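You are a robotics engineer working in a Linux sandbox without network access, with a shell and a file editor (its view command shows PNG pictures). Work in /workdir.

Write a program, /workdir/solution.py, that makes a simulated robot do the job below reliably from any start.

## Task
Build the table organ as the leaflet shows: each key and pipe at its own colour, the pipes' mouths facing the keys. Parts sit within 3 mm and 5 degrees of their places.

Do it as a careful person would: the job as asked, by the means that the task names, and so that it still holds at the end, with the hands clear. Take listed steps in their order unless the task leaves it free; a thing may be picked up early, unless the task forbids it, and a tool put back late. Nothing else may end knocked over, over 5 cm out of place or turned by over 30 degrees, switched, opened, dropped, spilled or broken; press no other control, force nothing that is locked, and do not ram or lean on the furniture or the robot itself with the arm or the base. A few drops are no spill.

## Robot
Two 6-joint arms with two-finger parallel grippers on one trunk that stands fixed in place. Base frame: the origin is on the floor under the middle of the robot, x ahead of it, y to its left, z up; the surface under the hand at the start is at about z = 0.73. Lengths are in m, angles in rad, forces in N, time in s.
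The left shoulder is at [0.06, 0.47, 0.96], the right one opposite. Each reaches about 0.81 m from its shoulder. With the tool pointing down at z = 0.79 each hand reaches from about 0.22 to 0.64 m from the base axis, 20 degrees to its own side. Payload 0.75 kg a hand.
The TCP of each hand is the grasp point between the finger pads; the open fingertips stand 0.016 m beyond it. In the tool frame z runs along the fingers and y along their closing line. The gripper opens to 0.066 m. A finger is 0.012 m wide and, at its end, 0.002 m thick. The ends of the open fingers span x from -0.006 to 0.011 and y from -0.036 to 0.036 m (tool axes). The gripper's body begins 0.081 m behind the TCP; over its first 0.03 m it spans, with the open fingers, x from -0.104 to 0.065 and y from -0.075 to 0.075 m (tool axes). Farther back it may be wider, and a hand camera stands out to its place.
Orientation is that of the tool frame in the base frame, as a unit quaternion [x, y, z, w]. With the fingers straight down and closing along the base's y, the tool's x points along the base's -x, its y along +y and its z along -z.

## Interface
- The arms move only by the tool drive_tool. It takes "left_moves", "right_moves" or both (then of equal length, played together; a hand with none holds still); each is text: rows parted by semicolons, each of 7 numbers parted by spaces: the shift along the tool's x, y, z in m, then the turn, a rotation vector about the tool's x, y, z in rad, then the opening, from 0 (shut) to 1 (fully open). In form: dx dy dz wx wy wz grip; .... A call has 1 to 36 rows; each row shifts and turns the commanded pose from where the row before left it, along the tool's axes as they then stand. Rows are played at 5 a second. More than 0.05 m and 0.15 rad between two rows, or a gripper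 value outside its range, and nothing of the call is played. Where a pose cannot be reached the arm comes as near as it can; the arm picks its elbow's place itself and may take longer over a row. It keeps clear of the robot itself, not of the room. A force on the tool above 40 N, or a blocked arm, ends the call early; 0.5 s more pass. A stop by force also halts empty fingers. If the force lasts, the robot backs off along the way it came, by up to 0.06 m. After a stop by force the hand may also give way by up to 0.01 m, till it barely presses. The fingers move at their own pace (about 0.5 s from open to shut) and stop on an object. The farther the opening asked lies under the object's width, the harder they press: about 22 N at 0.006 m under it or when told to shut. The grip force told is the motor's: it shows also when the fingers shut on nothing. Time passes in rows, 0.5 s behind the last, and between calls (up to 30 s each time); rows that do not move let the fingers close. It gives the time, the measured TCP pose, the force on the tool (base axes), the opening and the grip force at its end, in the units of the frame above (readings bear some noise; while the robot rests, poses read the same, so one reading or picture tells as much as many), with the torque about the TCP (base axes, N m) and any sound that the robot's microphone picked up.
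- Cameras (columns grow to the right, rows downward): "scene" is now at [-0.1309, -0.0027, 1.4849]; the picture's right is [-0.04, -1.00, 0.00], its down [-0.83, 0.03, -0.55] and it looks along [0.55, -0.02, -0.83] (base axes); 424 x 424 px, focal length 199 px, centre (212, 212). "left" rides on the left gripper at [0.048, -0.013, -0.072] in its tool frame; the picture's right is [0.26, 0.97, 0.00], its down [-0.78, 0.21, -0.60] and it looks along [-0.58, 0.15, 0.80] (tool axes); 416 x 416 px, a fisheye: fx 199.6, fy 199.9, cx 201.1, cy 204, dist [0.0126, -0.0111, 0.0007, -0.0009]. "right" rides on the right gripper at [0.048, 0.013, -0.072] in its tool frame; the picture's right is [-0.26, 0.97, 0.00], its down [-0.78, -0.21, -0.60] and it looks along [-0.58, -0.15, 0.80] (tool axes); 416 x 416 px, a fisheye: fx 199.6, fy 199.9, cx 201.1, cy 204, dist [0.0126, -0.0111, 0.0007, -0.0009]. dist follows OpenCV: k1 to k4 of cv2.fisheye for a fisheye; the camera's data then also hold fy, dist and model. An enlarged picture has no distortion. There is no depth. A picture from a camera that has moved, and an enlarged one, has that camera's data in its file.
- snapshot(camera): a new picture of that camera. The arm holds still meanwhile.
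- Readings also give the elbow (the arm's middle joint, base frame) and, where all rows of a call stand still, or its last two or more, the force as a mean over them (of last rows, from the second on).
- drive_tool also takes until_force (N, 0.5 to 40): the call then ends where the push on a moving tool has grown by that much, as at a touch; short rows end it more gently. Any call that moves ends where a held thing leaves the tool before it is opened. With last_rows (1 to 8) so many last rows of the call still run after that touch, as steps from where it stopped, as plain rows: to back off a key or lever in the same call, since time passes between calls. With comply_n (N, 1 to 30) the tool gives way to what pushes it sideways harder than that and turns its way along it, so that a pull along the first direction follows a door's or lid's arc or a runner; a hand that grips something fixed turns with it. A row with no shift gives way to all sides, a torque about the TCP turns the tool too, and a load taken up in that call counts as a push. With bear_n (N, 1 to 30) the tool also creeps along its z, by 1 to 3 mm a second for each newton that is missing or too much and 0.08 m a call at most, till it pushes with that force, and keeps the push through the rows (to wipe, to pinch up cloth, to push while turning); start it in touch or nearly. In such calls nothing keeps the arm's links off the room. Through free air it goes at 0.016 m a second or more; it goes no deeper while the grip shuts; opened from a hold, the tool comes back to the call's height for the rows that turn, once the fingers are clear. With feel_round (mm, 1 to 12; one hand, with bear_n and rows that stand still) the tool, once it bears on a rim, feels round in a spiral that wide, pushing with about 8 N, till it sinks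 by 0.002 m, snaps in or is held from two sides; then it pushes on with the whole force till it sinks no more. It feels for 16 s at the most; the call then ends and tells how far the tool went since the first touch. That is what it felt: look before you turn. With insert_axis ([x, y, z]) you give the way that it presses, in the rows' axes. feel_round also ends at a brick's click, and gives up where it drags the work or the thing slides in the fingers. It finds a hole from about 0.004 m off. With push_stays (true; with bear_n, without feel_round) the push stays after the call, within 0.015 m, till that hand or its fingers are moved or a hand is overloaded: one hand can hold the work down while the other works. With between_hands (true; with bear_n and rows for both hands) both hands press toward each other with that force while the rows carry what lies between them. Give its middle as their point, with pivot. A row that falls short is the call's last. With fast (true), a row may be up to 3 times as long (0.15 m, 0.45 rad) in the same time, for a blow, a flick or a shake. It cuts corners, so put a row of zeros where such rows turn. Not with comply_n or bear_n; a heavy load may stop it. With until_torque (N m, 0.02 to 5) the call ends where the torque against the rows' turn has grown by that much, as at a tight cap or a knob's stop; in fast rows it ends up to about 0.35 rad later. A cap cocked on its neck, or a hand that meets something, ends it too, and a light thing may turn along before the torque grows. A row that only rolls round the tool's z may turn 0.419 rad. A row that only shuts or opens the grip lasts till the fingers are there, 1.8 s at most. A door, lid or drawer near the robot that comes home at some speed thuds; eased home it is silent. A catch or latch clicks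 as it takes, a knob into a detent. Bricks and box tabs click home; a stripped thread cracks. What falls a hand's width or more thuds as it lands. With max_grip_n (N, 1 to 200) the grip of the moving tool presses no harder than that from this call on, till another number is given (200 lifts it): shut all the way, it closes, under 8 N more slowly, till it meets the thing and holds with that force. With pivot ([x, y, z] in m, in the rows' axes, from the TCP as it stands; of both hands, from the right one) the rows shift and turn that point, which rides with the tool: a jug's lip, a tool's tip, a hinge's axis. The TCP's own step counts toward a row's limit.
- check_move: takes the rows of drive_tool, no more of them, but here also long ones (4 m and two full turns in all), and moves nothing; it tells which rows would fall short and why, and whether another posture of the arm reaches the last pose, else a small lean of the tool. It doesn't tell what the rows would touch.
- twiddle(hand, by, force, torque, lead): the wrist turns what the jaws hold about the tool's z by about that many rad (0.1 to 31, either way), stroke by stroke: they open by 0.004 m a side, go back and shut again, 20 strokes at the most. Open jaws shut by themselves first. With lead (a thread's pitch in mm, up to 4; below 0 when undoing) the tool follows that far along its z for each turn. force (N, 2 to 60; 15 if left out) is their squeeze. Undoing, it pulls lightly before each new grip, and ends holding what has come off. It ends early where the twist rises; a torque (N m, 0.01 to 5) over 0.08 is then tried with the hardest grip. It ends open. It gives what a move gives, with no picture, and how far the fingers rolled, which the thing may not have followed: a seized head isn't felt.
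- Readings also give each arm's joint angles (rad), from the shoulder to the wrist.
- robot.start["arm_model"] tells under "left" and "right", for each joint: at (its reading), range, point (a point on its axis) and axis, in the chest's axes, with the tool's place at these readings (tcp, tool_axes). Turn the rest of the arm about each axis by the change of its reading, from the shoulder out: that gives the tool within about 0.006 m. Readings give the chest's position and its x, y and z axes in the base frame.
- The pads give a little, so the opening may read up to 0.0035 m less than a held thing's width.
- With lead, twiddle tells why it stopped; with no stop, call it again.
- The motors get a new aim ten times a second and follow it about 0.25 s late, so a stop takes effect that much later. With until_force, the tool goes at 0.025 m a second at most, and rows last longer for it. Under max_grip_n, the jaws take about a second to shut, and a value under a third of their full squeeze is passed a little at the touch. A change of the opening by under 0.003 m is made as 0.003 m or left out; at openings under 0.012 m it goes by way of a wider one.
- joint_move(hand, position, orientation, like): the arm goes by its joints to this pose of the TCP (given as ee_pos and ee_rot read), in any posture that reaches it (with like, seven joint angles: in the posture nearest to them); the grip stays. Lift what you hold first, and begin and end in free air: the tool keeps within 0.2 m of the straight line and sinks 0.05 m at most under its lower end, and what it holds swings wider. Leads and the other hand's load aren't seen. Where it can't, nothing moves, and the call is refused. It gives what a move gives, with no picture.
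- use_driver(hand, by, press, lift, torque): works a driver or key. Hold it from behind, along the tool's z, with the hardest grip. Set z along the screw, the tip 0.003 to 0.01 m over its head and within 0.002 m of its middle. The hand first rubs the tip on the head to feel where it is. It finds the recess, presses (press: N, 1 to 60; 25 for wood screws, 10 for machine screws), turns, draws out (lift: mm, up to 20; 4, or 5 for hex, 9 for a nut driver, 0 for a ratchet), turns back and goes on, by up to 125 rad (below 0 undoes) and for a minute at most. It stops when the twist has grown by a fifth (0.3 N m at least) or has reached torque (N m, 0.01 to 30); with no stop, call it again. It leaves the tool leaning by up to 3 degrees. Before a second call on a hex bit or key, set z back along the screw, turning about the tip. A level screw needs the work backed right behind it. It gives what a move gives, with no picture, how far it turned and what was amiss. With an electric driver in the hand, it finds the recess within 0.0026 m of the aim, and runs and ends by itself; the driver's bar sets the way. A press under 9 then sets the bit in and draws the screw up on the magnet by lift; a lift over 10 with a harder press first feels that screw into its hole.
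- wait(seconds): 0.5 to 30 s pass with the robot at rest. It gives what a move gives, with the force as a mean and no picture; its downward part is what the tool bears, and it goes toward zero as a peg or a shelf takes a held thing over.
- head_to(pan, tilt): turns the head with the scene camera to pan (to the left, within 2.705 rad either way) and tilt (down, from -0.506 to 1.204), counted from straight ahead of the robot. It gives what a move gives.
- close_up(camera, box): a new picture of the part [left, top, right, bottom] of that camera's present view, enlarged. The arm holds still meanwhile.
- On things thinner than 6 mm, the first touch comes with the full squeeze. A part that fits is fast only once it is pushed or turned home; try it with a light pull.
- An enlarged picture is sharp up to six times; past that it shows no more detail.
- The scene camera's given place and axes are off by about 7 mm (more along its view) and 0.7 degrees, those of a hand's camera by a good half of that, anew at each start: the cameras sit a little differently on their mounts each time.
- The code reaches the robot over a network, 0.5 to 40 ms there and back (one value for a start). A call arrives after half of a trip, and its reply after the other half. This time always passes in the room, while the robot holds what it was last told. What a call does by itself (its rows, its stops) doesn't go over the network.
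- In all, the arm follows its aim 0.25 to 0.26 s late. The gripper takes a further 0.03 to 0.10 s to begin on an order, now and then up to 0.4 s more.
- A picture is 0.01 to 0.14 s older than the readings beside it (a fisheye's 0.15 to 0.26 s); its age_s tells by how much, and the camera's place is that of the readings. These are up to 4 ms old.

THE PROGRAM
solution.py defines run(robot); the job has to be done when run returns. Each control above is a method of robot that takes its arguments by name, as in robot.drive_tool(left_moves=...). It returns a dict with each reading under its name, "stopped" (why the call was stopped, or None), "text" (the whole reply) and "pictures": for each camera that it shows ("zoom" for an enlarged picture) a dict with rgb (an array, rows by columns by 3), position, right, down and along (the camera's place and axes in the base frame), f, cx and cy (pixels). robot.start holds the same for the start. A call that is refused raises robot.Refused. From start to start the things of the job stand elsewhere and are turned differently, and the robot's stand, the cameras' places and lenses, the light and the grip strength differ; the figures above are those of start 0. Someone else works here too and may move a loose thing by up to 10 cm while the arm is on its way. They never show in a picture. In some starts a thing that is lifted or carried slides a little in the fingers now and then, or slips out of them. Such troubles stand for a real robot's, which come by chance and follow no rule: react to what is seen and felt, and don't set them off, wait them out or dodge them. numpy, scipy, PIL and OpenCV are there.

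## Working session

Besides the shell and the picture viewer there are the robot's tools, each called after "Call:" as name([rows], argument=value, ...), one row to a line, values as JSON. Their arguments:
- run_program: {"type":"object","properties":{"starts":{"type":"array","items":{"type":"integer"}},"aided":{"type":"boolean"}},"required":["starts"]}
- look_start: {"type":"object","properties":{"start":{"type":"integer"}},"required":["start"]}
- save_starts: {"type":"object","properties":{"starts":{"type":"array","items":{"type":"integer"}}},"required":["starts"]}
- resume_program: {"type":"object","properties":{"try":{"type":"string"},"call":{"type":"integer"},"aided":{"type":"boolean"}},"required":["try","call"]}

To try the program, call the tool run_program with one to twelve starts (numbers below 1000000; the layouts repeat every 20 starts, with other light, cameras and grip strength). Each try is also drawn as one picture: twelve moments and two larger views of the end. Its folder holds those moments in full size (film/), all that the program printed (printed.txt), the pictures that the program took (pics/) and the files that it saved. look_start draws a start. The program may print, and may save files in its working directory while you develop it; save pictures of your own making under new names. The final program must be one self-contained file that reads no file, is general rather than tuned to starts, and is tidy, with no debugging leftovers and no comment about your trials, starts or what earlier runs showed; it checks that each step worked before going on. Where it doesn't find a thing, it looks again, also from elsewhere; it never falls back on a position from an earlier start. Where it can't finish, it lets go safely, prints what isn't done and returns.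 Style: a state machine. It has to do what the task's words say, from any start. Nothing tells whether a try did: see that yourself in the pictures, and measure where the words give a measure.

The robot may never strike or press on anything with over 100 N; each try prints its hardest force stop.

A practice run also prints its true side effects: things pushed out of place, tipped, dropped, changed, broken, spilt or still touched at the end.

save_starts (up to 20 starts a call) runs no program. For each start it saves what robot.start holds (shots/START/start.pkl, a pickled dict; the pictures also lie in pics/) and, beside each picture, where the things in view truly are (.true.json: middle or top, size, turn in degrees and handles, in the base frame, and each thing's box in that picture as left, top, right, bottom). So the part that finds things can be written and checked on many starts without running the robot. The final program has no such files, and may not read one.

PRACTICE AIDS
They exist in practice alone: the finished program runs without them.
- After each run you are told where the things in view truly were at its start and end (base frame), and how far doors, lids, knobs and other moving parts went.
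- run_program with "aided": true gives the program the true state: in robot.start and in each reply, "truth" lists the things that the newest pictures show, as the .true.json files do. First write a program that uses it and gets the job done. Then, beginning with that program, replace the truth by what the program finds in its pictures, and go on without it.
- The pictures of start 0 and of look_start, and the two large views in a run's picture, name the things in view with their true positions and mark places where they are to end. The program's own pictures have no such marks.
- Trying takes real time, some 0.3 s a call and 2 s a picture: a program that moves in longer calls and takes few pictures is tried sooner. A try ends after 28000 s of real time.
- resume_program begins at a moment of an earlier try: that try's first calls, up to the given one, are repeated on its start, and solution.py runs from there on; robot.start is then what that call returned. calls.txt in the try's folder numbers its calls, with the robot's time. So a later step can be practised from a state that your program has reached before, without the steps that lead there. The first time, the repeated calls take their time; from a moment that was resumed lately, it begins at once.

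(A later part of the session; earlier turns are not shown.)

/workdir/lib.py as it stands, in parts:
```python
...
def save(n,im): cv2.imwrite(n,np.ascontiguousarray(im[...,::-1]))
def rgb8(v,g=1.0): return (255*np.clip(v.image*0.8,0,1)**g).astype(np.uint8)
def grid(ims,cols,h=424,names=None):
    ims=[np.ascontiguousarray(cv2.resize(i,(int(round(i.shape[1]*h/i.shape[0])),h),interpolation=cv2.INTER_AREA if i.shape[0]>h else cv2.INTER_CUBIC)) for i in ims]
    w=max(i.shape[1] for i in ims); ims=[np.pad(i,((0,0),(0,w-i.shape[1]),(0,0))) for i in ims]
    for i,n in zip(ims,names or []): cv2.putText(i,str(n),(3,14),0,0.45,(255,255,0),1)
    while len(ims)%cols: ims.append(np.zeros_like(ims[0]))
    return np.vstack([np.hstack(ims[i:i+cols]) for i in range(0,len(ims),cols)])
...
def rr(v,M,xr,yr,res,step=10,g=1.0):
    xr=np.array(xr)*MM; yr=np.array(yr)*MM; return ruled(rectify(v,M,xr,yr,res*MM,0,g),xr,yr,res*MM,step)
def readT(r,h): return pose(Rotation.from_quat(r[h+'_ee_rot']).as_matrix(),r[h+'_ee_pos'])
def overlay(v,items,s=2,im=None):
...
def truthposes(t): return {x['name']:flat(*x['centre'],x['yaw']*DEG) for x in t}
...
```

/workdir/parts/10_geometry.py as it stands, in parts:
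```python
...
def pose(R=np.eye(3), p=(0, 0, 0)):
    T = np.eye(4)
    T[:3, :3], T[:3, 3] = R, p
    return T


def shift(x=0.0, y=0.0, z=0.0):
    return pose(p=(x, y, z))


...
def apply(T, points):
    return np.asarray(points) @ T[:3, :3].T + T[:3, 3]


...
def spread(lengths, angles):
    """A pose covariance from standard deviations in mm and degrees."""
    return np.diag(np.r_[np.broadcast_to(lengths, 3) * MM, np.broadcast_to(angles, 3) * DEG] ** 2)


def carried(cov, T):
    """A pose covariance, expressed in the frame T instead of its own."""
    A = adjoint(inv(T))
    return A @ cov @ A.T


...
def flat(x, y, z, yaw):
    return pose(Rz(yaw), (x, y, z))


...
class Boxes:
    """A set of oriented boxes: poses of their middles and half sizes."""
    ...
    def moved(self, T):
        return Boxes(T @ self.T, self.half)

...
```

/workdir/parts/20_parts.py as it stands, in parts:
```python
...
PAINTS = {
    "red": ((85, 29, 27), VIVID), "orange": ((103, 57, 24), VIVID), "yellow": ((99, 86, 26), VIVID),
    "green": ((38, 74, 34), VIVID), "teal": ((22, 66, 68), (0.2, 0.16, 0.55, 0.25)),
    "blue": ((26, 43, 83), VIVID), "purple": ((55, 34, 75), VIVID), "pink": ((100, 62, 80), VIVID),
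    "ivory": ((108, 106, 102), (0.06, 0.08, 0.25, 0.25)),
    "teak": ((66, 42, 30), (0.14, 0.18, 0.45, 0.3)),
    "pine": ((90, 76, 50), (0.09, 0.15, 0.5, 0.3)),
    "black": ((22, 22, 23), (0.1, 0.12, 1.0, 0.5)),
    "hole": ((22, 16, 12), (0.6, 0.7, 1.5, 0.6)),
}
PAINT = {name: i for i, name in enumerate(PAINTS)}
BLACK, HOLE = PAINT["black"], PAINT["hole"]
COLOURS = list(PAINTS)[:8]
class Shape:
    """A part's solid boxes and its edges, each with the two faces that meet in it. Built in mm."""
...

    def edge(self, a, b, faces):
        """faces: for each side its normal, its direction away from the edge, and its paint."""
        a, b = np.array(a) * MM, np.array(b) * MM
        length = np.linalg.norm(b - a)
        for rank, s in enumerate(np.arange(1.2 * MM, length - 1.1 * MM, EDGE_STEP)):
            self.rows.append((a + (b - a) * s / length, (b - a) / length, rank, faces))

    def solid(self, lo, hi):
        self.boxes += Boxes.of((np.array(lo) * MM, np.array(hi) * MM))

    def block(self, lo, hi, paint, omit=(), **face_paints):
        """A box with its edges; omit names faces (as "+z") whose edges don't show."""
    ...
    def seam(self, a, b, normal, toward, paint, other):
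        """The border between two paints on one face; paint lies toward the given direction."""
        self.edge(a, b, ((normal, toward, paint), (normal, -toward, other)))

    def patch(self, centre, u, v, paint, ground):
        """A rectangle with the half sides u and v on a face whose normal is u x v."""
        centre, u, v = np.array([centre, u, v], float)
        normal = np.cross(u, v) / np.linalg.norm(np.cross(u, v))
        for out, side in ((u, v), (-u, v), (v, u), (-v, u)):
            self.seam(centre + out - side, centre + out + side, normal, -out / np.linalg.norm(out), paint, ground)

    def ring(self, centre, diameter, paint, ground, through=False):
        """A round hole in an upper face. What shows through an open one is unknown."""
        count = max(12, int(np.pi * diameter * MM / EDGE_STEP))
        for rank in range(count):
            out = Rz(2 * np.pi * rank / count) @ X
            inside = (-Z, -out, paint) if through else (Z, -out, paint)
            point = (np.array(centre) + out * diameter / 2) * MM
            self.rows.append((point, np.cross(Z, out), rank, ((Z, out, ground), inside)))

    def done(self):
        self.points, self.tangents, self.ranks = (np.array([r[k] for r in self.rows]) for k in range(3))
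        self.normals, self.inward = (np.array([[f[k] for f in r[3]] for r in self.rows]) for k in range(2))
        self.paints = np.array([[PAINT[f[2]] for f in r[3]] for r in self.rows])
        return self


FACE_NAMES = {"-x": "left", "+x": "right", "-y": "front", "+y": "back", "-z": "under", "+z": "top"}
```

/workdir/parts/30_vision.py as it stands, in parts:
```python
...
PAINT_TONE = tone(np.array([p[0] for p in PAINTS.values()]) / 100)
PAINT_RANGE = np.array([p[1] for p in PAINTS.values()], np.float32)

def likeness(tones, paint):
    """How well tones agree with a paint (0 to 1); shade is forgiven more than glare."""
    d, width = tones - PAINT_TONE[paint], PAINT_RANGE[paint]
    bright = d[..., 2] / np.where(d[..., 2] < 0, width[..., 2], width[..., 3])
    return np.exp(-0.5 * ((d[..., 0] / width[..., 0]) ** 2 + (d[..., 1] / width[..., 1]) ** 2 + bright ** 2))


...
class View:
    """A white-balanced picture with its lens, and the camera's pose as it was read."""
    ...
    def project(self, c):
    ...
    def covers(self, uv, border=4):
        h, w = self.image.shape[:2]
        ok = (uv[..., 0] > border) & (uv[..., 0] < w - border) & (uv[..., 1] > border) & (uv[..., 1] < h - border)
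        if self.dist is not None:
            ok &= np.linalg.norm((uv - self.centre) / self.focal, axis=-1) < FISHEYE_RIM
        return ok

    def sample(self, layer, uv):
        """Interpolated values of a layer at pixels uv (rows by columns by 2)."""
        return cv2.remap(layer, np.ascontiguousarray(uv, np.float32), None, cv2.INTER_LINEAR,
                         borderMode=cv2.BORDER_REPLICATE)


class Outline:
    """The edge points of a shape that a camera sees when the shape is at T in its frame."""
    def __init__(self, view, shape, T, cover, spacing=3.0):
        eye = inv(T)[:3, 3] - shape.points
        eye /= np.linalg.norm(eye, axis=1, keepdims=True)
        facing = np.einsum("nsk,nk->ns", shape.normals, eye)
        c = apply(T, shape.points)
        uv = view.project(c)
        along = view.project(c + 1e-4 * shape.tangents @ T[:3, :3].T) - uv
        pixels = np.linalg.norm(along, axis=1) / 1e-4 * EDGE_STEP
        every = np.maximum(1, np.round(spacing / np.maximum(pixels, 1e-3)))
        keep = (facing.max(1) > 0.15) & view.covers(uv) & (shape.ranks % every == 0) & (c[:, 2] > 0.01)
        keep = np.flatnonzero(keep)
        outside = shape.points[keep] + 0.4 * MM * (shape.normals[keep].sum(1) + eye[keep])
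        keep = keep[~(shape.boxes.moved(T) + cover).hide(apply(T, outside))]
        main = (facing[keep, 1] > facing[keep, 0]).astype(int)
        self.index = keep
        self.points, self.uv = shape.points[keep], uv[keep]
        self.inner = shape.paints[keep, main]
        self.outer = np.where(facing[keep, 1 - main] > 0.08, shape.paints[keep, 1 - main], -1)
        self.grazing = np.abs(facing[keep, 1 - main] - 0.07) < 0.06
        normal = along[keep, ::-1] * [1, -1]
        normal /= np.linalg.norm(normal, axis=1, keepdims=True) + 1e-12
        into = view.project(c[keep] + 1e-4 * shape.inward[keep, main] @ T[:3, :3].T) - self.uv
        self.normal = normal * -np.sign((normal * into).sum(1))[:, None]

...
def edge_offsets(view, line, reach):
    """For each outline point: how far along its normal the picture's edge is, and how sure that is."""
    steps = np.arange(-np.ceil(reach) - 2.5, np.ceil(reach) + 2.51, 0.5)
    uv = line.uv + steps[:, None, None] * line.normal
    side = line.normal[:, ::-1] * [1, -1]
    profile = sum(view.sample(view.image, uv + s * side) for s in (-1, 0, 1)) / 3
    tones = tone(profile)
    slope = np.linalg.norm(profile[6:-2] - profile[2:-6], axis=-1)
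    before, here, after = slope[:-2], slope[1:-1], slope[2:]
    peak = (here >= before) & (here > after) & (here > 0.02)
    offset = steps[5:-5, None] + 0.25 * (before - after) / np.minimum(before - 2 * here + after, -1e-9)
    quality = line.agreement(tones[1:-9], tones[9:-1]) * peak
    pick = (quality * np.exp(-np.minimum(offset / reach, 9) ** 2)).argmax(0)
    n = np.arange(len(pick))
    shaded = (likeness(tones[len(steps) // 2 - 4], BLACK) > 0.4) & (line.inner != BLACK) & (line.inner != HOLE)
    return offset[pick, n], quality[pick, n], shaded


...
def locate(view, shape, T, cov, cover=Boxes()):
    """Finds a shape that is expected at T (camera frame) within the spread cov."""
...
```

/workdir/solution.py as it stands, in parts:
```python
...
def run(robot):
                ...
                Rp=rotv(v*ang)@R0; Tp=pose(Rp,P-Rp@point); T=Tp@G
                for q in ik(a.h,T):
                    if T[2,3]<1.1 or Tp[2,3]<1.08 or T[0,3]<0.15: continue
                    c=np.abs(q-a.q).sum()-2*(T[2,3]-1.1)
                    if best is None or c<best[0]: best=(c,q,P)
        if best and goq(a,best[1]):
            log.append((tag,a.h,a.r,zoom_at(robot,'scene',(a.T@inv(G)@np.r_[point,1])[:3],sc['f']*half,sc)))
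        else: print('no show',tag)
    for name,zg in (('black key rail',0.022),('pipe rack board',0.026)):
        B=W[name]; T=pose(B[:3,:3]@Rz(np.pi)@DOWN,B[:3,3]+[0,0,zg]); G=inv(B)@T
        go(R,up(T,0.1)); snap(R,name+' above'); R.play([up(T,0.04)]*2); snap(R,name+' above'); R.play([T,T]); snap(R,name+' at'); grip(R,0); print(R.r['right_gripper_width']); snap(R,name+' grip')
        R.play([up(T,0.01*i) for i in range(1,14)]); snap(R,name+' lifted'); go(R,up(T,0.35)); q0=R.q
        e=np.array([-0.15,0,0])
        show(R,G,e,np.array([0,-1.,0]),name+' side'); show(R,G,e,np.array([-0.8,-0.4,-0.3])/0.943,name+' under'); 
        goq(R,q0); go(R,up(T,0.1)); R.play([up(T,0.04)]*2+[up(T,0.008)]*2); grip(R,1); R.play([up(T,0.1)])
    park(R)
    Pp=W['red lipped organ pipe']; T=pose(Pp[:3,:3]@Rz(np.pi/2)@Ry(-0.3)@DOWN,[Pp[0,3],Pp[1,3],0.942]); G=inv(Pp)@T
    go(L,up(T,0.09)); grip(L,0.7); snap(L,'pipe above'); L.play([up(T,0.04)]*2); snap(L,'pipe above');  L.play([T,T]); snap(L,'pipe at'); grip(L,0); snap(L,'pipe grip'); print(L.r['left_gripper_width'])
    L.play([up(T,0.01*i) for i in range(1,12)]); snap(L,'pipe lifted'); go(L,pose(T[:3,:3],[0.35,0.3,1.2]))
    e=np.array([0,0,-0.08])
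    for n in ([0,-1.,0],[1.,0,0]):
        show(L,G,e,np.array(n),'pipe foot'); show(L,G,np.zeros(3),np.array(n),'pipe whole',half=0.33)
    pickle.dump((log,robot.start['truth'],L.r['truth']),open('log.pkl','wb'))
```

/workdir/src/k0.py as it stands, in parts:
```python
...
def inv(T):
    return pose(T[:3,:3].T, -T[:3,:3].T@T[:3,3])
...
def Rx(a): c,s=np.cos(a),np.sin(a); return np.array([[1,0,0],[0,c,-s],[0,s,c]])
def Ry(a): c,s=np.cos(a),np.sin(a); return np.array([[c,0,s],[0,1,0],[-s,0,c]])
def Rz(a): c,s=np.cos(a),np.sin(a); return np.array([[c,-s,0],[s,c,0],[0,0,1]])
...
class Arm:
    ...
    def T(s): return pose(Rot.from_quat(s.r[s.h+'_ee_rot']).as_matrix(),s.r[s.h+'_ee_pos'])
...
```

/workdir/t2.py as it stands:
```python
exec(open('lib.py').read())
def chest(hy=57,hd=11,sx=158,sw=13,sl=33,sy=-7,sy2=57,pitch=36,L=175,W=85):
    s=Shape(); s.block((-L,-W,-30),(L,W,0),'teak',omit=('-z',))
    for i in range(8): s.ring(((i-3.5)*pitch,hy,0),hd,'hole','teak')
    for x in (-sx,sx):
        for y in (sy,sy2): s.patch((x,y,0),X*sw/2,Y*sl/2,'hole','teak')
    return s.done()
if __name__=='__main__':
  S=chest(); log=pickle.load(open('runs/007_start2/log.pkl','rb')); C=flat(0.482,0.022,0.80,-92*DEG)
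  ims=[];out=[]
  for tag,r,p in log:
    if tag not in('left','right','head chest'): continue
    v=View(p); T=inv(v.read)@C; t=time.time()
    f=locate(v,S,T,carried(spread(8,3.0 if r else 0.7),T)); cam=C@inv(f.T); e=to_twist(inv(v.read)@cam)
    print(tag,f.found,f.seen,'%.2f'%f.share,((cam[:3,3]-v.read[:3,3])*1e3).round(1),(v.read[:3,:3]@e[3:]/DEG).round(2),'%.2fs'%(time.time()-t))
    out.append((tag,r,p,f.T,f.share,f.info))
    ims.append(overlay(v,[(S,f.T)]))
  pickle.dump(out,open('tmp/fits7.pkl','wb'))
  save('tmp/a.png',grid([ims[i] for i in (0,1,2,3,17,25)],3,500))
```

View /workdir/tmp/a.png

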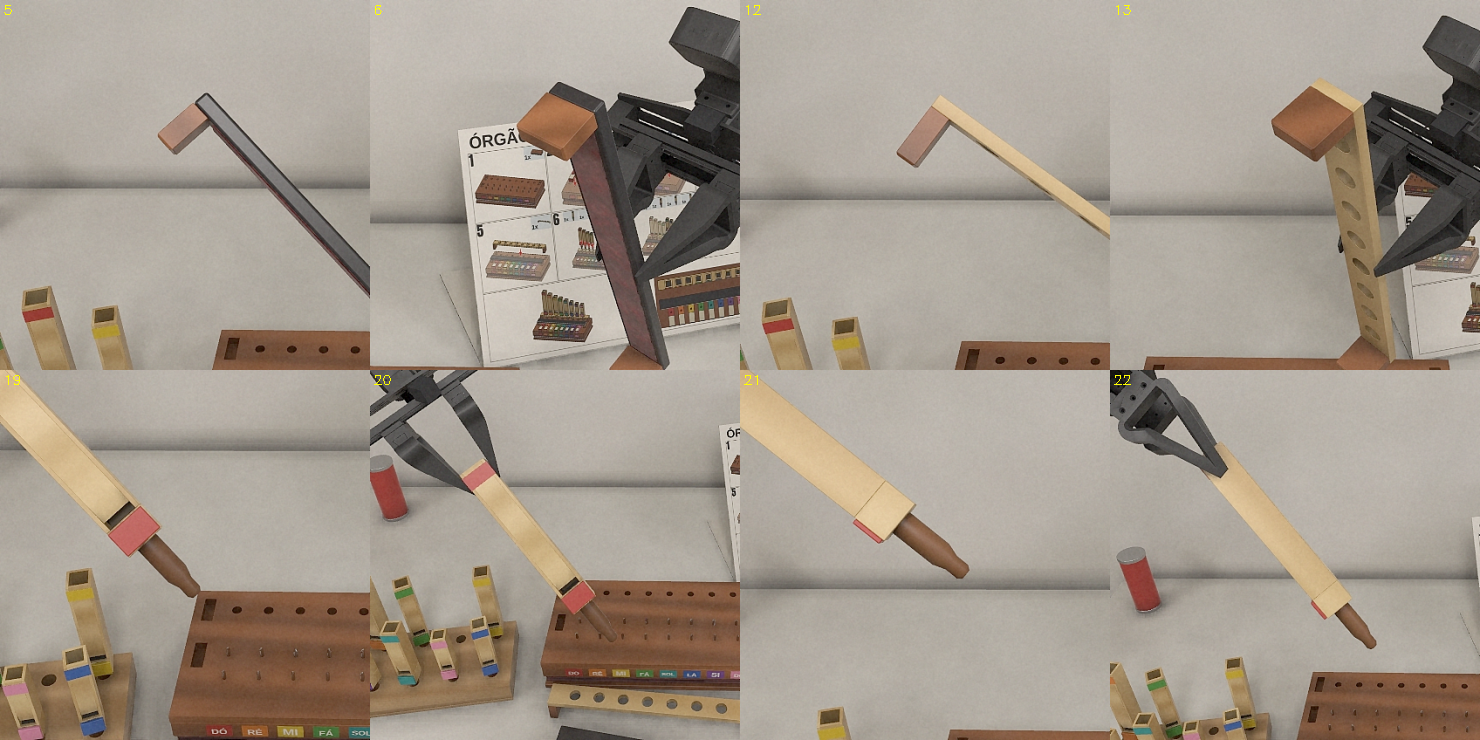

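```bash
cd /workdir && cat > t3.py <<'E'
exec(open('lib.py').read())
log,t0,t1=pickle.load(open('runs/010_start3/log.pkl','rb')); W=truthposes(t0)
def bar(paint,top=37,t=8,L=164,w=16,fi=152,fo=164,fw=16):
    s=Shape(); s.block((-L,-w,top-t),(L,w,top),paint)
    for g in(-1,1): s.block((min(g*fi,g*fo),-fw,0),(max(g*fi,g*fo),fw,top-t),'teak',omit=('+z',))
    return s.done()
def pipe(c='red',w=13,h=210,b=48,lip=18,b0=22,b1=8):
    s=Shape(); s.block((-w,-w,b),(w,w,h),'pine'); s.patch((0,-w,h-(b0+b1)/2),X*(w-1),Z*(b0-b1)/2,c,'pine'); s.patch((0,-w-3,b+lip/2),X*(w-1),Z*lip/2,c,'pine')
    return s.done()
ims=[]
for name,S,i,j,zb,M,xr,yr in (('black key rail',bar('black'),5,3,0.0185,pose(Rx(np.pi/2),(0,-0.016,0)),(-175,-125),(-8,48)),('pipe rack board',bar('pine',40),12,10,0.02,pose(Rx(np.pi/2),(0,-0.016,0)),(-175,-125),(-8,48)),
     ('red lipped organ pipe',pipe(),19,17,0.105,pose(Rx(np.pi/2),(0,-0.0,0)),(-25,25),(-10,90)),('red lipped organ pipe',pipe(),21,17,0.105,pose(Rx(np.pi/2)@Ry(np.pi/2),(0,0.0,0)),(-25,25),(-10,90)),
     ('red lipped organ pipe',pipe(),20,17,0.105,pose(Rx(np.pi/2),(0,-0.013,0)),(-25,25),(-10,220)),('red lipped organ pipe',pipe(),22,17,0.105,pose(Rx(np.pi/2)@Ry(np.pi/2),(0.013,0.0,0)),(-25,25),(-10,220))):
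    h=log[i][1]; P=readT(log[i][2],h)@inv(readT(log[j][2],h))@W[name]@shift(z=-zb); v=View(log[i][3]); T=inv(v.read)@P
    f=locate(v,S,T,spread(12,4)); print(i,f.found,f.seen,(f.T[:3,3]-T[:3,3]).round(4))
    ims.append(rr(v,f.T@M,xr,yr,(yr[1]-yr[0])/(460 if i<15 else 920),5 if yr[1]<100 else 10,0.7))
ims=[np.vstack(ims[:2])]+ims[2:]
save('tmp/a.png',np.hstack([cv2.resize(i,(i.shape[1],920)) for i in ims]))
E
python t3.py
```

```text
5 258 327 [-0.0002 -0.0201 -0.0068]
12 257 308 [-0.0003 -0.0163  0.0025]
19 132 198 [-0.0233 -0.0051  0.0025]
21 220 221 [ 0.0005 -0.0006  0.014 ]
20 155 256 [-0.0121  0.006   0.0004]
22 165 171 [-0.0001 -0.0009  0.0067]
```

View /workdir/tmp/a.png

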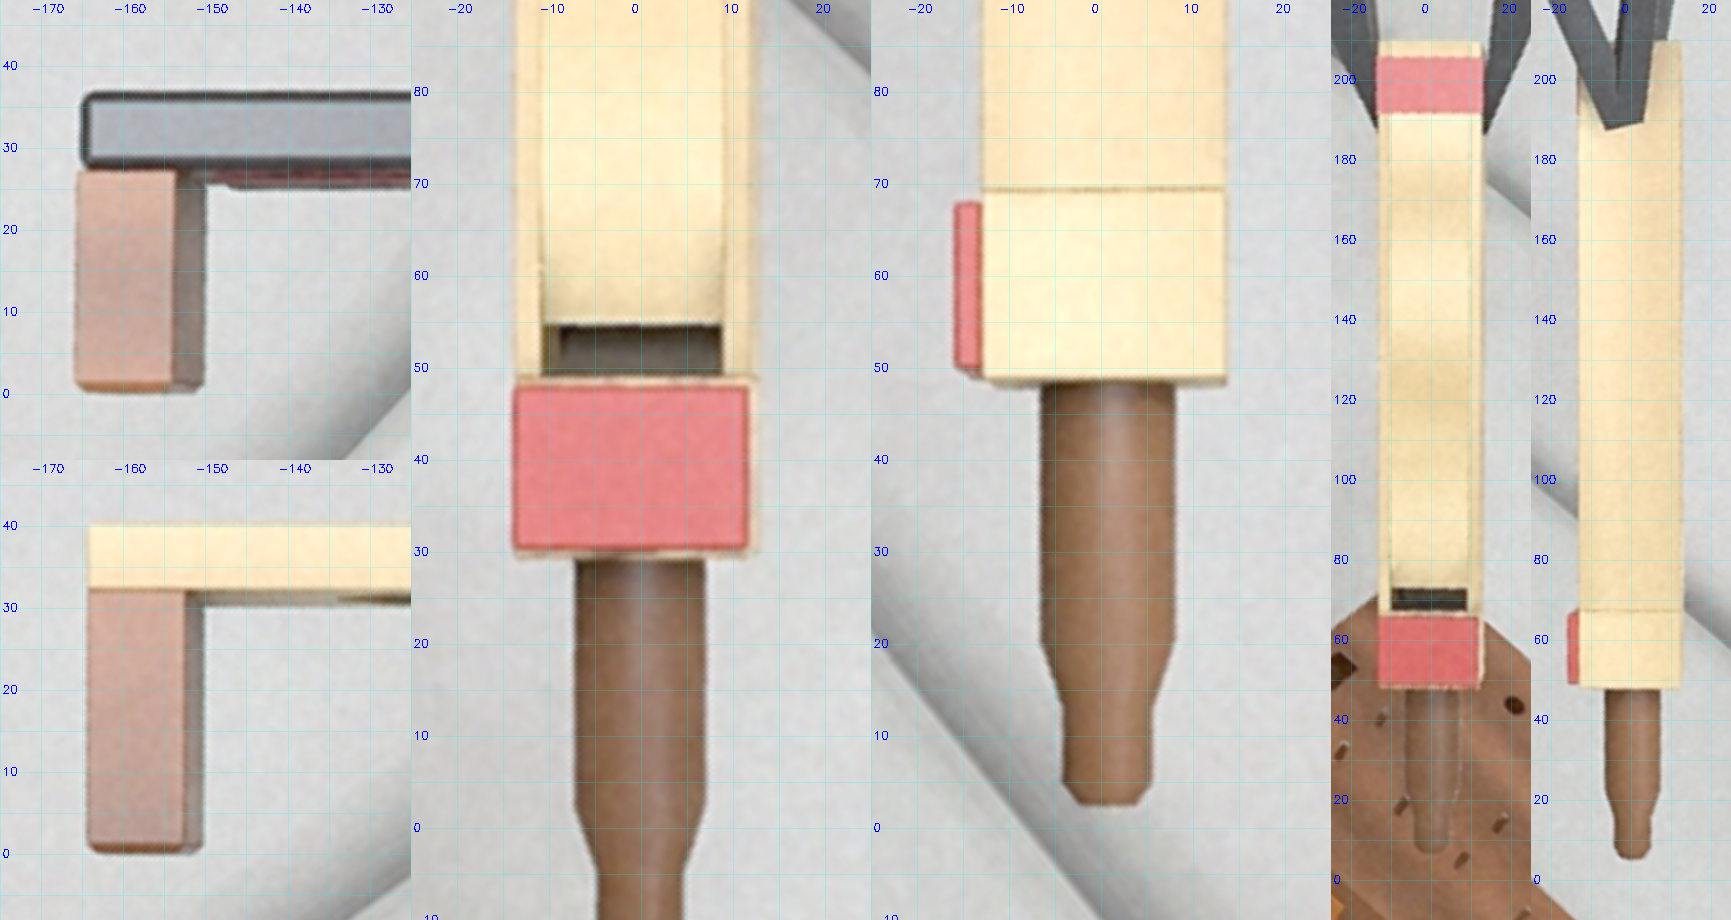

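```bash
cd /workdir && cat > t3.py <<'E'
exec(open('t2.py').read().split("if __name__")[0])
log,t0,t1=pickle.load(open('runs/008_start3/log.pkl','rb')); W=truthposes(t0); print([(i,l[0],l[1]) for i,l in enumerate(log)])
S=chest(56,11,158,13,33,-8,56); C=W['organ wind chest']@shift(z=0.025)
V=[View(l[3]) for l in log[:3]]; T=inv(V[1].read)@C; f=locate(V[1],S,T,carried(spread(8,.7),T)); cam=C@inv(f.T)
a,b=W['orange lipped organ pipe'][:3,3],W['yellow lipped organ pipe'][:3,3]; d=b-a; St=flat(*((a+b)/2)[:2],0.73,np.arctan2(d[1],d[0]))@shift(y=-0.037)
ims=[rr(V[0],inv(cam)@St@shift(z=z),(-160,160),(-110,110),0.5,20,0.8) for z in (0,0.04)]
log,t0,t1=pickle.load(open('runs/010_start3/log.pkl','rb'))
def rack(hd=18,top=40,t=8,L=164,w=16):
    s=Shape(); s.block((-L,-w,top-t),(L,w,top),'pine')
    for i in range(8): s.ring(((i-3.5)*36,0,top),hd,'pine','pine',True)
    return s.done()
v=View(log[8][3]); T=inv(v.read)@W['pipe rack board']@shift(z=-.02); f=locate(v,rack(),T,carried(spread(10,3),T)); print(f.found,f.seen)
ims.append(rr(v,f.T@shift(z=.04),(-80,80),(-55,55),0.25,5,0.8))
ims.append(grid([rgb8(V[1],.8),rgb8(V[2],.8)],2,320)); ims[-1]=np.pad(ims[-1],((0,120),(0,0),(0,0)))
save('tmp/a.png',grid(ims,2,440))
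E
python t3.py
```

```text
[(0, 'tile', 'scene'), (1, 'tile', 'scene'), (2, 'tile', 'scene'), (3, 'orange organ key', 'right'), (4, 'blue organ key', 'right'), (5, 'chest', 'right'), (6, 'rail', 'right'), (7, 'stand', 'left'), (8, 'chest', 'left')]
288 362
```

View /workdir/tmp/a.png

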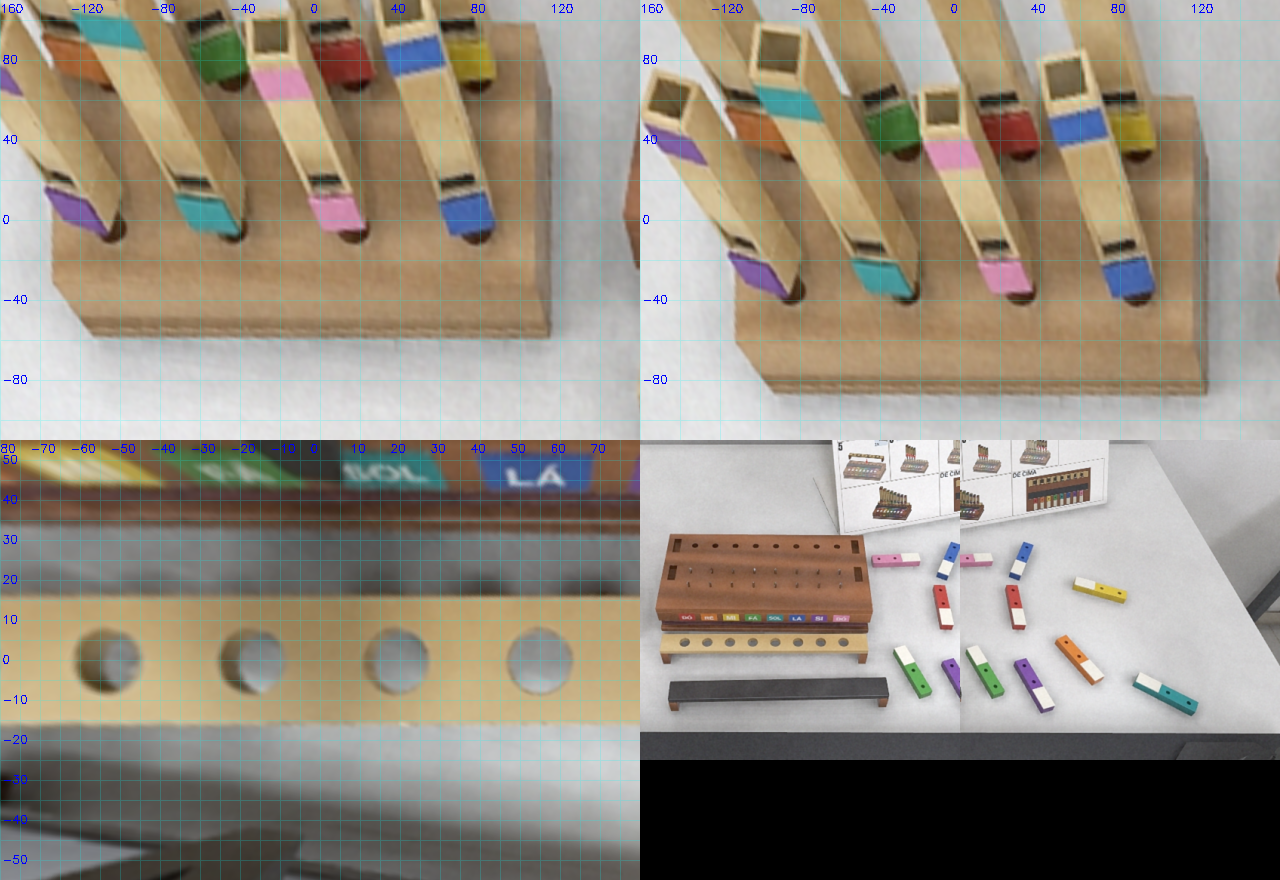

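```bash
cd /workdir && python - <<'E'
s=open('parts/20_parts.py').read()
s=s.replace('''    def edge(self, a, b, faces):
        """faces: for each side its normal, its direction away from the edge, and its paint."""''','''    def edge(self, a, b, faces, smooth=False):
        """faces: for each side its normal, its direction away from the edge, and its paint."""''')
s=s.replace("(b - a) / length, rank, faces))","(b - a) / length, rank, faces, smooth))")
s=s.replace("((Z, out, ground), inside)))","((Z, out, ground), inside), False))")
s=s.replace('''    def done(self):
        self.points, self.tangents, self.ranks = (np.array([r[k] for r in self.rows]) for k in range(3))
''','''    def rod(self, diameter, bottom, top, paint):
        """A round rod along z, which shows only by its outline."""
        for a in np.arange(12) * 30 * DEG:
            out, n1, n2 = (Rz(a + d) @ X for d in (0, -15 * DEG, 15 * DEG))
            faces = ((n1, np.cross(n1, Z), paint), (n2, np.cross(Z, n2), paint))
            self.edge(out * diameter / 2 + bottom * Z, out * diameter / 2 + top * Z, faces, smooth=True)

    def done(self):
        self.points, self.tangents, self.ranks, self.smooth = (np.array([r[k] for r in self.rows]) for k in (0, 1, 2, 4))
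''')
s=s.replace('''FACE_NAMES = {"-x": "left", "+x": "right", "-y": "front", "+y": "back", "-z": "under", "+z": "top"}
''','''FACE_NAMES = {"-x": "left", "+x": "right", "-y": "front", "+y": "back", "-z": "under", "+z": "top"}
NOTE_X = (np.arange(8) - 3.5) * 36
SEMITONES = np.array([0, 2, 4, 5, 7, 9, 11, 12])
PIPE_HEIGHTS = 54 + 156 * 2 ** (-SEMITONES / 12)
PIPE_WIDTHS = 26 - 5 * SEMITONES / 12
CHEST_HEIGHT = 64
KEY_Y, RAIL_Y, RACK_Y, SLOT_X = -40, -8, 56, 158


def chest_shape():
    """The origin is the middle of the top; the keys lie toward -y and red toward -x."""
    s = Shape()
    s.block((-175, -85, -10), (175, 85, 0), "teak", omit=("-z",))
    s.block((-174, -84, -32), (174, 84, -10), "teak", omit=("-z", "+z"))
    s.block((-174, -84, -CHEST_HEIGHT), (174, 84, -54), "teak", omit=("+z",))
    s.solid((-170, -80, -54), (170, 80, -32))
    for x, colour in zip(NOTE_X, COLOURS):
        s.ring((x, RACK_Y, 0), 10.6, "hole", "teak")
        for side in (-1, 1):
            s.seam((x + 13 * side, -84.2, -31), (x + 13 * side, -84.2, -15), -Y, -side * X, colour, "teak")
    for x in (-SLOT_X, SLOT_X):
        for y in (RAIL_Y, RACK_Y):
            s.patch((x, y, 0), 6.4 * X, 16.4 * Y, "hole", "teak")
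    return s.done()


def key_shape(colour):
    """The origin is the middle of the underside; the ivory lies toward -y."""
    s = Shape()
    s.block((-10, -44, 0), (10, 44, 15), colour, omit=("+z",))
    s.block((-10, -44, 15), (10, -9.5, 16), "ivory", omit=("-z", "+y"), left=colour, right=colour, front=colour)
    s.seam((-10, -9.5, 15.7), (10, -9.5, 15.7), Z, -Y, "ivory", colour)
    for side in (-1, 1):
        s.edge((10 * side, -9.5, 15), (10 * side, 44, 15), ((Z, -side * X, colour), (side * X, -Z, colour)))
    s.edge((-10, 44, 15), (10, 44, 15), ((Z, -Y, colour), (Y, -Z, colour)))
    for y in (2, 32):
        s.ring((0, y, 15), 5.3, "hole", colour)
    return s.done()


def bridge_shape(paint, legs, height, hole=0):
    """The rail or the rack: a bar along x on two feet. The origin lies midway between their soles."""
    s = Shape()
    s.block((-164, -16, legs), (164, 16, height), paint)
    for x in (-SLOT_X, SLOT_X):
        s.block((x - 6, -16, 0.5), (x + 6, 16, legs), "teak", omit=("+z",))
    for x in NOTE_X if hole else ():
        s.ring((x, 0, height), hole, paint, paint, through=True)
    return s.done()


def pipe_shape(colour, width, height):
    """The origin is the tip of the foot; the mouth faces -y."""
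    s, w = Shape(), width / 2
    s.block((-w, -w, 46), (w, w, height), "pine")
    s.block((-w + 0.3, -w - 3, 47), (w - 0.3, -w, 65), colour, omit=("+y",))
    s.patch((0, 0, height), (w - 3) * X, (w - 3) * Y, "bore", "pine")
    for z, toward in ((height - 18, Z), (height - 4, -Z)):
        s.seam((-w, -w, z), (w, -w, z), -Y, toward, colour, "pine")
    s.rod(14.8, 18, 46, "teak")
    s.rod(10, 1.5, 10.5, "teak")
    s.solid((-3.4, -3.4, 0), (3.4, 3.4, 18))
    s.solid((-5, -5, 18), (5, 5, 46))
    return s.done()
''')
s=s.replace('''    "hole": ((22, 16, 12), (0.6, 0.7, 1.5, 0.6)),
''','''    "hole": ((22, 16, 12), (0.6, 0.7, 1.5, 0.6)),
    "bore": ((48, 39, 23), (0.15, 0.25, 0.9, 0.35)),
''')
open('parts/20_parts.py','w').write(s)
s=open('parts/30_vision.py').read()
s=s.replace('''        keep = np.flatnonzero(keep)
''','''        keep = np.flatnonzero(keep & ~(shape.smooth & (facing.min(1) > 0.08)))
''')
open('parts/30_vision.py','w').write(s)
E
cat > t6.py <<'E'
exec(open('lib.py').read())
SH={'organ wind chest':(chest_shape(),0.025,0),'black key rail':(bridge_shape('black',27,37),-.0185,0),'pipe rack board':(bridge_shape('pine',32,40,16),-.02,0)}
for i,c in enumerate(COLOURS):
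    SH[c+' organ key']=(key_shape(c),-.008,0); SH[c+' lipped organ pipe']=(pipe_shape(c,PIPE_WIDTHS[i],PIPE_HEIGHTS[i]),-PIPE_HEIGHTS[i]/2e3,.0015)
def TW(t): return {n:T@shift(0,SH[n][2],SH[n][1])@pose(Rz(0)) for n,T in truthposes(t).items()}
if __name__=='__main__':
  tones={}; ims=[]
  for st in (0,1,3,8,9,10,14,18):
    log,t0,t1=pickle.load(open(f'runs/008_start{st}/log.pkl','rb')); W=TW(t0); W={n:T@pose(Rz(0)) for n,T in W.items()}
    cam=None; out=[]
    for i in (1,0,2):
        v=View(log[i][3])
        if cam is None:
            C=W['organ wind chest']; T=inv(v.read)@C; f=locate(v,SH['organ wind chest'][0],T,carried(spread(8,.7),T)); cam=C@inv(f.T)
        items=[]
        for n,P in W.items():
            S=SH[n][0]; T=inv(cam)@P
            if not v.covers(v.project(apply(T,S.points))).all(): continue
            cover=sum((SH[m][0].boxes.moved(inv(cam)@Q) for m,Q in W.items() if m!=n),Boxes())
            f=locate(v,S,T,spread([3,3,1.5],[.7,.7,1.5]),cover); out.append('%s%s %.2f'%(n.split()[0][:2],n.split()[-1][:2],f.share)); items.append((S,f.T,cover))
            line=Outline(v,S,f.T,cover)
            for sgn,pp in((-1,line.inner),(1,line.outer)):
                t=v.sample(v.tones,(line.uv+sgn*2*line.normal)[None])[0]
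                for p,tt in zip(pp,t):
                    if p>=0: tones.setdefault((list(PAINTS)[p],n.split()[-1]),[]).append(tt)
        if st==3: ims.append(overlay(v,items))
    print(st,' '.join(out))
  for k,t in sorted(tones.items()):
    if k[0] in COLOURS[1:]: continue
    t=np.array(t)-PAINT_TONE[PAINT[k[0]]]; print(k,len(t),np.percentile(t,[10,50,90],axis=0).T.round(2).tolist())
  save('tmp/a.png',grid(ims[:2],2,760))
E
python t6.py 2>&1 | sed 's/0\([0-9]\{6,\}\)//g; s/\(\.[0-9][0-9]\)[0-9]*/\1/g'
```

```text
0 orch 1.00 blra 0.52 pibo 0.99 reke 0.78 grke 0.69 pike 0.97 repi 0.77 orpi 0.81 yepi 0.68 grpi 0.59 tepi 0.81 reke 0.78 orke 0.61 yeke 0.89 grke 0.71 teke 0.45 blke 0.69 puke 0.61 pike 0.96
1 orch 0.98 grke 0.69 puke 0.68 pike 0.86 repi 0.62 orpi 0.69 yepi 0.64 grpi 0.71 tepi 0.74 reke 0.62 orke 0.67 yeke 0.82 teke 0.38 blke 0.45 puke 0.65 pike 0.86
3 orch 0.98 blra 0.52 pibo 0.99 reke 0.58 grke 0.86 pike 0.95 repi 0.71 orpi 0.79 yepi 0.67 grpi 0.69 tepi 0.86 reke 0.58 orke 0.81 yeke 0.87 grke 0.75 teke 0.67 blke 0.76 puke 0.91
8 orch 0.99 pibo 0.99 pike 0.88 repi 0.76 orpi 0.82 yepi 0.69 grpi 0.60 tepi 0.85 reke 0.78 orke 0.84 yeke 0.65 grke 0.81 teke 0.68 blke 0.68 puke 0.93 pike 0.86
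9 orch 1.00 pibo 0.98 pike 0.87 yepi 0.61 repi 0.66 orpi 0.68 yepi 0.60 grpi 0.74 tepi 0.67 reke 0.68 orke 0.56 yeke 0.75 grke 0.77 teke 0.45 blke 0.59 puke 0.73 pike 0.88
10 pibo 0.99 repi 0.62 yepi 0.68 grpi 0.62 repi 0.63 orpi 0.67 grpi 0.61 tepi 0.56 reke 0.72 orke 0.55 yeke 0.75 grke 0.57 teke 0.76 blke 0.47 puke 0.76 pike 0.96
14 orch 1.00 pibo 0.99 pike 0.98 repi 0.68 orpi 0.82 yepi 0.56 grpi 0.66 tepi 0.81 reke 0.54 orke 0.50 yeke 0.72 grke 0.54 teke 0.47 blke 0.44 puke 0.67
18 orch 0.99 pibo 0.98 pike 0.86 yepi 0.64 repi 0.68 orpi 0.68 yepi 0.63 grpi 0.67 tepi 0.76 reke 0.72 yeke 0.79 grke 0.88 teke 0.44 blke 0.66 puke 0.91 pike 0.88
('black', 'rail') 912 [[0.01, 0.04, 0.07], [-0.1, -0.06, -0.02], [-0.04, 0.11, 0.3]]
('bore', 'pipe') 816 [[-0.02, 0.03, 0.07], [-0.12, -0.02, 0.11], [-0.28, -0.09, 0.16]]
('hole', 'chest') 1028 [[0.2, 0.31, 0.4], [-0.69, -0.49, -0.26], [-0.44, -0.16, 0.21]]
('hole', 'key') 674 [[-1.73, 0.27, 0.85], [-1.43, 0.33, 1.42], [-0.46, -0.02, 0.66]]
('ivory', 'key') 1965 [[-0.02, -0.01, 0.01], [-0.01, 0.0, 0.03], [-0.09, 0.02, 0.08]]
('pine', 'board') 3509 [[-0.03, -0.01, 0.02], [0.01, 0.08, 0.13], [-0.14, 0.02, 0.14]]
('pine', 'pipe') 6938 [[-0.08, 0.0, 0.07], [-0.07, 0.06, 0.24], [-0.43, -0.12, 0.11]]
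('red', 'chest') 18 [[-0.23, -0.1, -0.06], [-0.03, 0.01, 0.07], [-0.24, -0.13, -0.09]]
('red', 'key') 920 [[-0.73, -0.23, -0.04], [0.01, 0.11, 0.4], [-0.28, -0.01, 0.26]]
('red', 'pipe') 416 [[-0.85, -0.23, 0.07], [-0.2, -0.05, 0.45], [-0.59, -0.12, 0.51]]
('teak', 'board') 272 [[-0.37, -0.15, -0.05], [0.05, 0.2, 0.46], [-0.42, -0.17, 0.26]]
('teak', 'chest') 4102 [[-0.06, -0.01, 0.02], [-0.07, 0.01, 0.09], [-0.34, -0.08, 0.06]]
('teak', 'pipe') 291 [[-0.28, -0.19, -0.13], [-0.07, 0.06, 0.15], [-0.48, 0.06, 0.41]]
('teak', 'rail') 81 [[-0.41, -0.21, -0.06], [0.08, 0.28, 0.51], [-0.43, -0.22, 0.33]]
```

View /workdir/tmp/a.png

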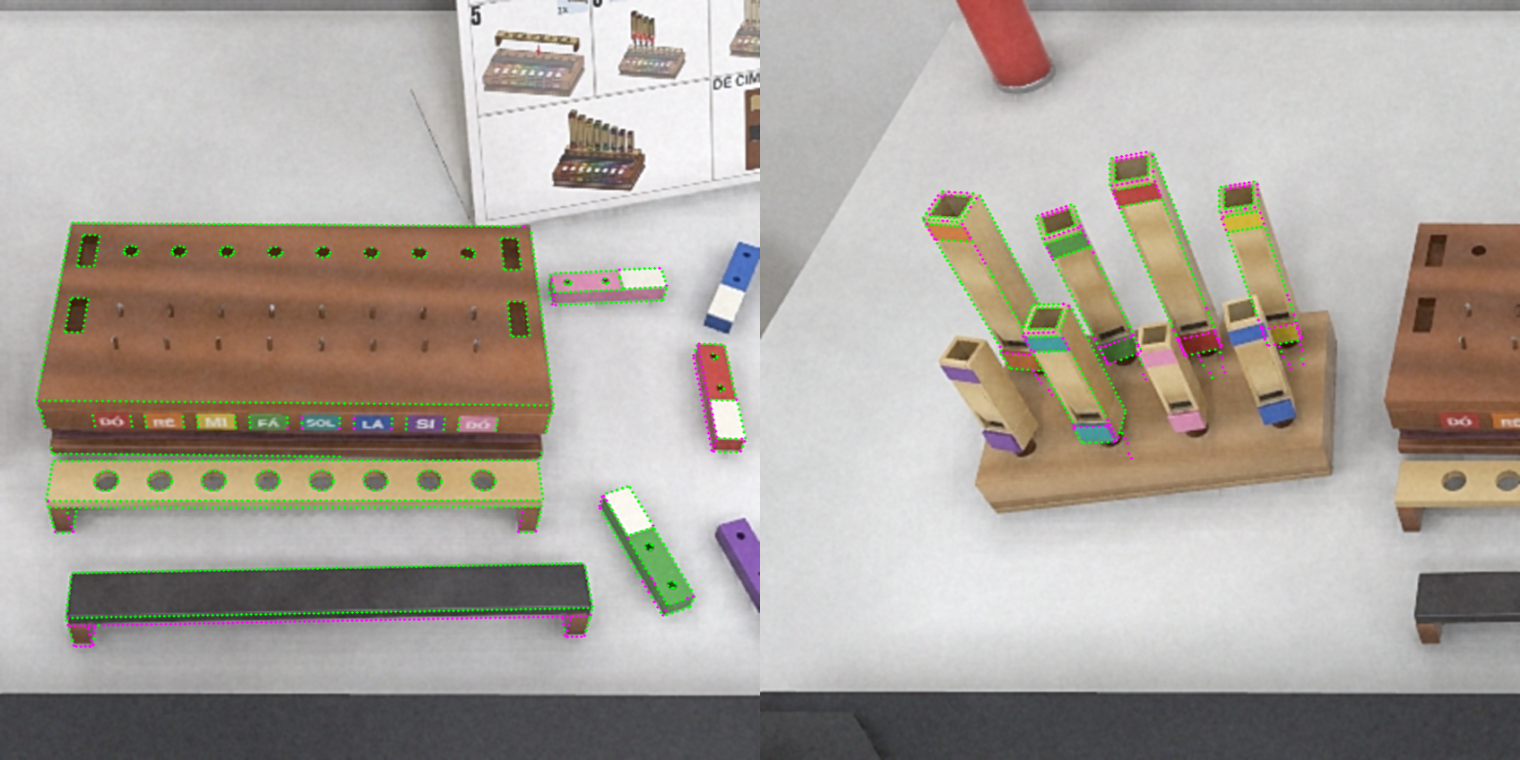

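```bash
cd /workdir && python - <<'E'
s=open('parts/30_vision.py').read()
s=s.replace('''def likeness(tones, paint):
    """How well tones agree with a paint (0 to 1); shade is forgiven more than glare."""
    d, width = tones - PAINT_TONE[paint], PAINT_RANGE[paint]
    bright = d[..., 2] / np.where(d[..., 2] < 0, width[..., 2], width[..., 3])
    return np.exp(-0.5 * ((d[..., 0] / width[..., 0]) ** 2 + (d[..., 1] / width[..., 1]) ** 2 + bright ** 2))
''','''def likeness(tones, paint, palest=0.6):
    """How well tones agree with a paint (0 to 1). Shade and some paleness are forgiven."""
    u, v, light = np.moveaxis(tones, -1, 0)
    u0, v0, light0 = np.moveaxis(PAINT_TONE[paint], -1, 0)
    du, dv, shade, glare = np.moveaxis(PAINT_RANGE[paint], -1, 0)
    strength = np.clip((u * u0 + v * v0) / (u0 * u0 + v0 * v0), palest, 1)
    bright = (light - light0) / np.where(light < light0, shade, glare)
    return np.exp(-0.5 * (((u - strength * u0) / du) ** 2 + ((v - strength * v0) / dv) ** 2 + bright ** 2))
''')
open('parts/30_vision.py','w').write(s)
s=open('parts/20_parts.py').read()
s=s.replace('''def bridge_shape(paint, legs, height, hole=0):''','''def bridge_shape(paint, legs, height, hole=0, rounding=0.0):''')
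s=s.replace('''    s.block((-164, -16, legs), (164, 16, height), paint)
''','''    s.block(np.array([-164, -16, legs]) + rounding, np.array([164, 16, height]) - rounding, paint)
''')
s=s.replace('''"hole": ((22, 16, 12), (0.6, 0.7, 1.5, 0.6)),''','''"hole": ((24, 13, 7), (0.5, 0.6, 1.5, 0.6)),''')
s=s.replace('''"pine": ((90, 76, 50), (0.09, 0.15, 0.5, 0.3)),''','''"pine": ((90, 76, 51), (0.08, 0.12, 0.5, 0.3)),''')
s=s.replace('''s.ring((0, y, 15), 5.3, "hole", colour)''','''s.ring((0, y, 15), 5.3, "dark", colour)''')
s=s.replace('''    "bore":''','''    "dark": ((22, 21, 20), (1.5, 1.5, 1.5, 0.6)),
    "bore":''')
s=s.replace('BLACK, HOLE = PAINT["black"], PAINT["hole"]','BLACK = PAINT["black"]')
open('parts/20_parts.py','w').write(s)
s=open('parts/30_vision.py').read()
s=s.replace("(line.inner != BLACK) & (line.inner != HOLE)","(line.inner != BLACK)")
open('parts/30_vision.py','w').write(s)
E
sed -i "s/bridge_shape('black',27,37)/bridge_shape('black',27,37,0,0.45)/" t6.py; python t6.py | head -8
```

```text
0 orch 1.00 blra 0.99 pibo 1.00 reke 0.90 grke 0.96 pike 0.99 repi 0.80 orpi 0.86 yepi 0.77 grpi 0.68 tepi 0.79 reke 0.87 orke 0.93 yeke 0.94 grke 0.96 teke 0.92 blke 0.87 puke 0.96 pike 0.99
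1 orch 1.00 grke 0.91 puke 0.94 pike 1.00 repi 0.70 orpi 0.73 yepi 0.66 grpi 0.79 tepi 0.79 reke 0.79 orke 0.88 yeke 0.90 teke 0.77 blke 0.97 puke 0.94 pike 1.00
3 orch 1.00 blra 1.00 pibo 1.00 reke 0.90 grke 0.96 pike 0.95 repi 0.78 orpi 0.84 yepi 0.72 grpi 0.75 tepi 0.92 reke 0.90 orke 0.94 yeke 0.93 grke 0.96 teke 0.89 blke 0.94 puke 0.98
8 orch 1.00 pibo 1.00 pike 0.92 repi 0.81 orpi 0.89 yepi 0.77 grpi 0.68 tepi 0.84 reke 0.70 orke 0.96 yeke 0.86 grke 1.00 teke 0.86 blke 0.93 puke 0.96 pike 0.94
9 orch 1.00 pibo 0.99 pike 0.89 yepi 0.65 repi 0.72 orpi 0.72 yepi 0.65 grpi 0.83 tepi 0.71 reke 0.80 orke 0.83 yeke 0.85 grke 0.96 teke 0.71 blke 0.69 puke 0.98 pike 0.88
10 pibo 1.00 repi 0.68 yepi 0.74 grpi 0.72 repi 0.70 orpi 0.79 grpi 0.72 tepi 0.73 reke 0.65 orke 0.86 yeke 0.92 grke 0.95 teke 0.90 blke 0.55 puke 0.84 pike 0.97
14 orch 1.00 pibo 1.00 pike 0.97 repi 0.75 orpi 0.85 yepi 0.61 grpi 0.73 tepi 0.83 reke 0.87 orke 0.95 yeke 0.90 grke 0.97 teke 0.93 blke 0.94 puke 0.97
18 orch 1.00 pibo 1.00 pike 0.98 yepi 0.68 repi 0.73 orpi 0.75 yepi 0.68 grpi 0.77 tepi 0.85 reke 0.77 yeke 0.86 grke 0.99 teke 0.83 blke 0.90 puke 0.96 pike 1.00
```

```bash
cd /workdir && python - <<'E'
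import pickle,numpy as np
st=pickle.load(open('shots/2/start.pkl','rb'))
print(st['arm_model']['left']['range'], st['arm_model']['right']['range']); print([k for k in st])
E
cat runs/010_start3/calls.txt | head -8 | cut -c1-260; ls runs/006_start2 runs/005_start1 runs/004_start0
```

```text
[[-3.05433, 3.05433], [-1.81514, 1.22173], [0.0, 0.0], [0.03491, 3.10669], [-3.05433, 3.05433], [-1.8326, 2.19911], [-3.05433, 3.05433]] [[-3.05433, 3.05433], [-1.81514, 1.22173], [0.0, 0.0], [0.03491, 3.10669], [-3.05433, 3.05433], [-1.8326, 2.19911], [-3.05433, 3.05433]]
['stopped', 'text', 't', 'left_ee_pos', 'left_ee_rot', 'left_contact_force', 'left_ft_torque', 'left_gripper_width', 'left_grasp_force', 'left_joint angles', 'left_elbow', 'right_ee_pos', 'right_ee_rot', 'right_contact_force', 'right_ft_torque', 'right_gripper_width', 'right_grasp_force', 'right_joint angles', 'right_elbow', 'chest position', 'chest axes', 'head pan, tilt', 'pictures', 'arm_model']
1 1.1 s joint_move
2 2.6 s joint_move
3 4.1 s joint_move
4 5.1 s joint_move
5 6.7 s joint_move
6 8.2 s joint_move
7 9.3 s head_to
8 9.4 s snapshot
runs/004_start0:
calls.txt
film
film.png
pics
printed.txt
solution.py

runs/005_start1:
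calls.txt
film
film.png
log.pkl
pics
printed.txt
solution.py

runs/006_start2:
calls.txt
film
film.png
pics
printed.txt
solution.py
```

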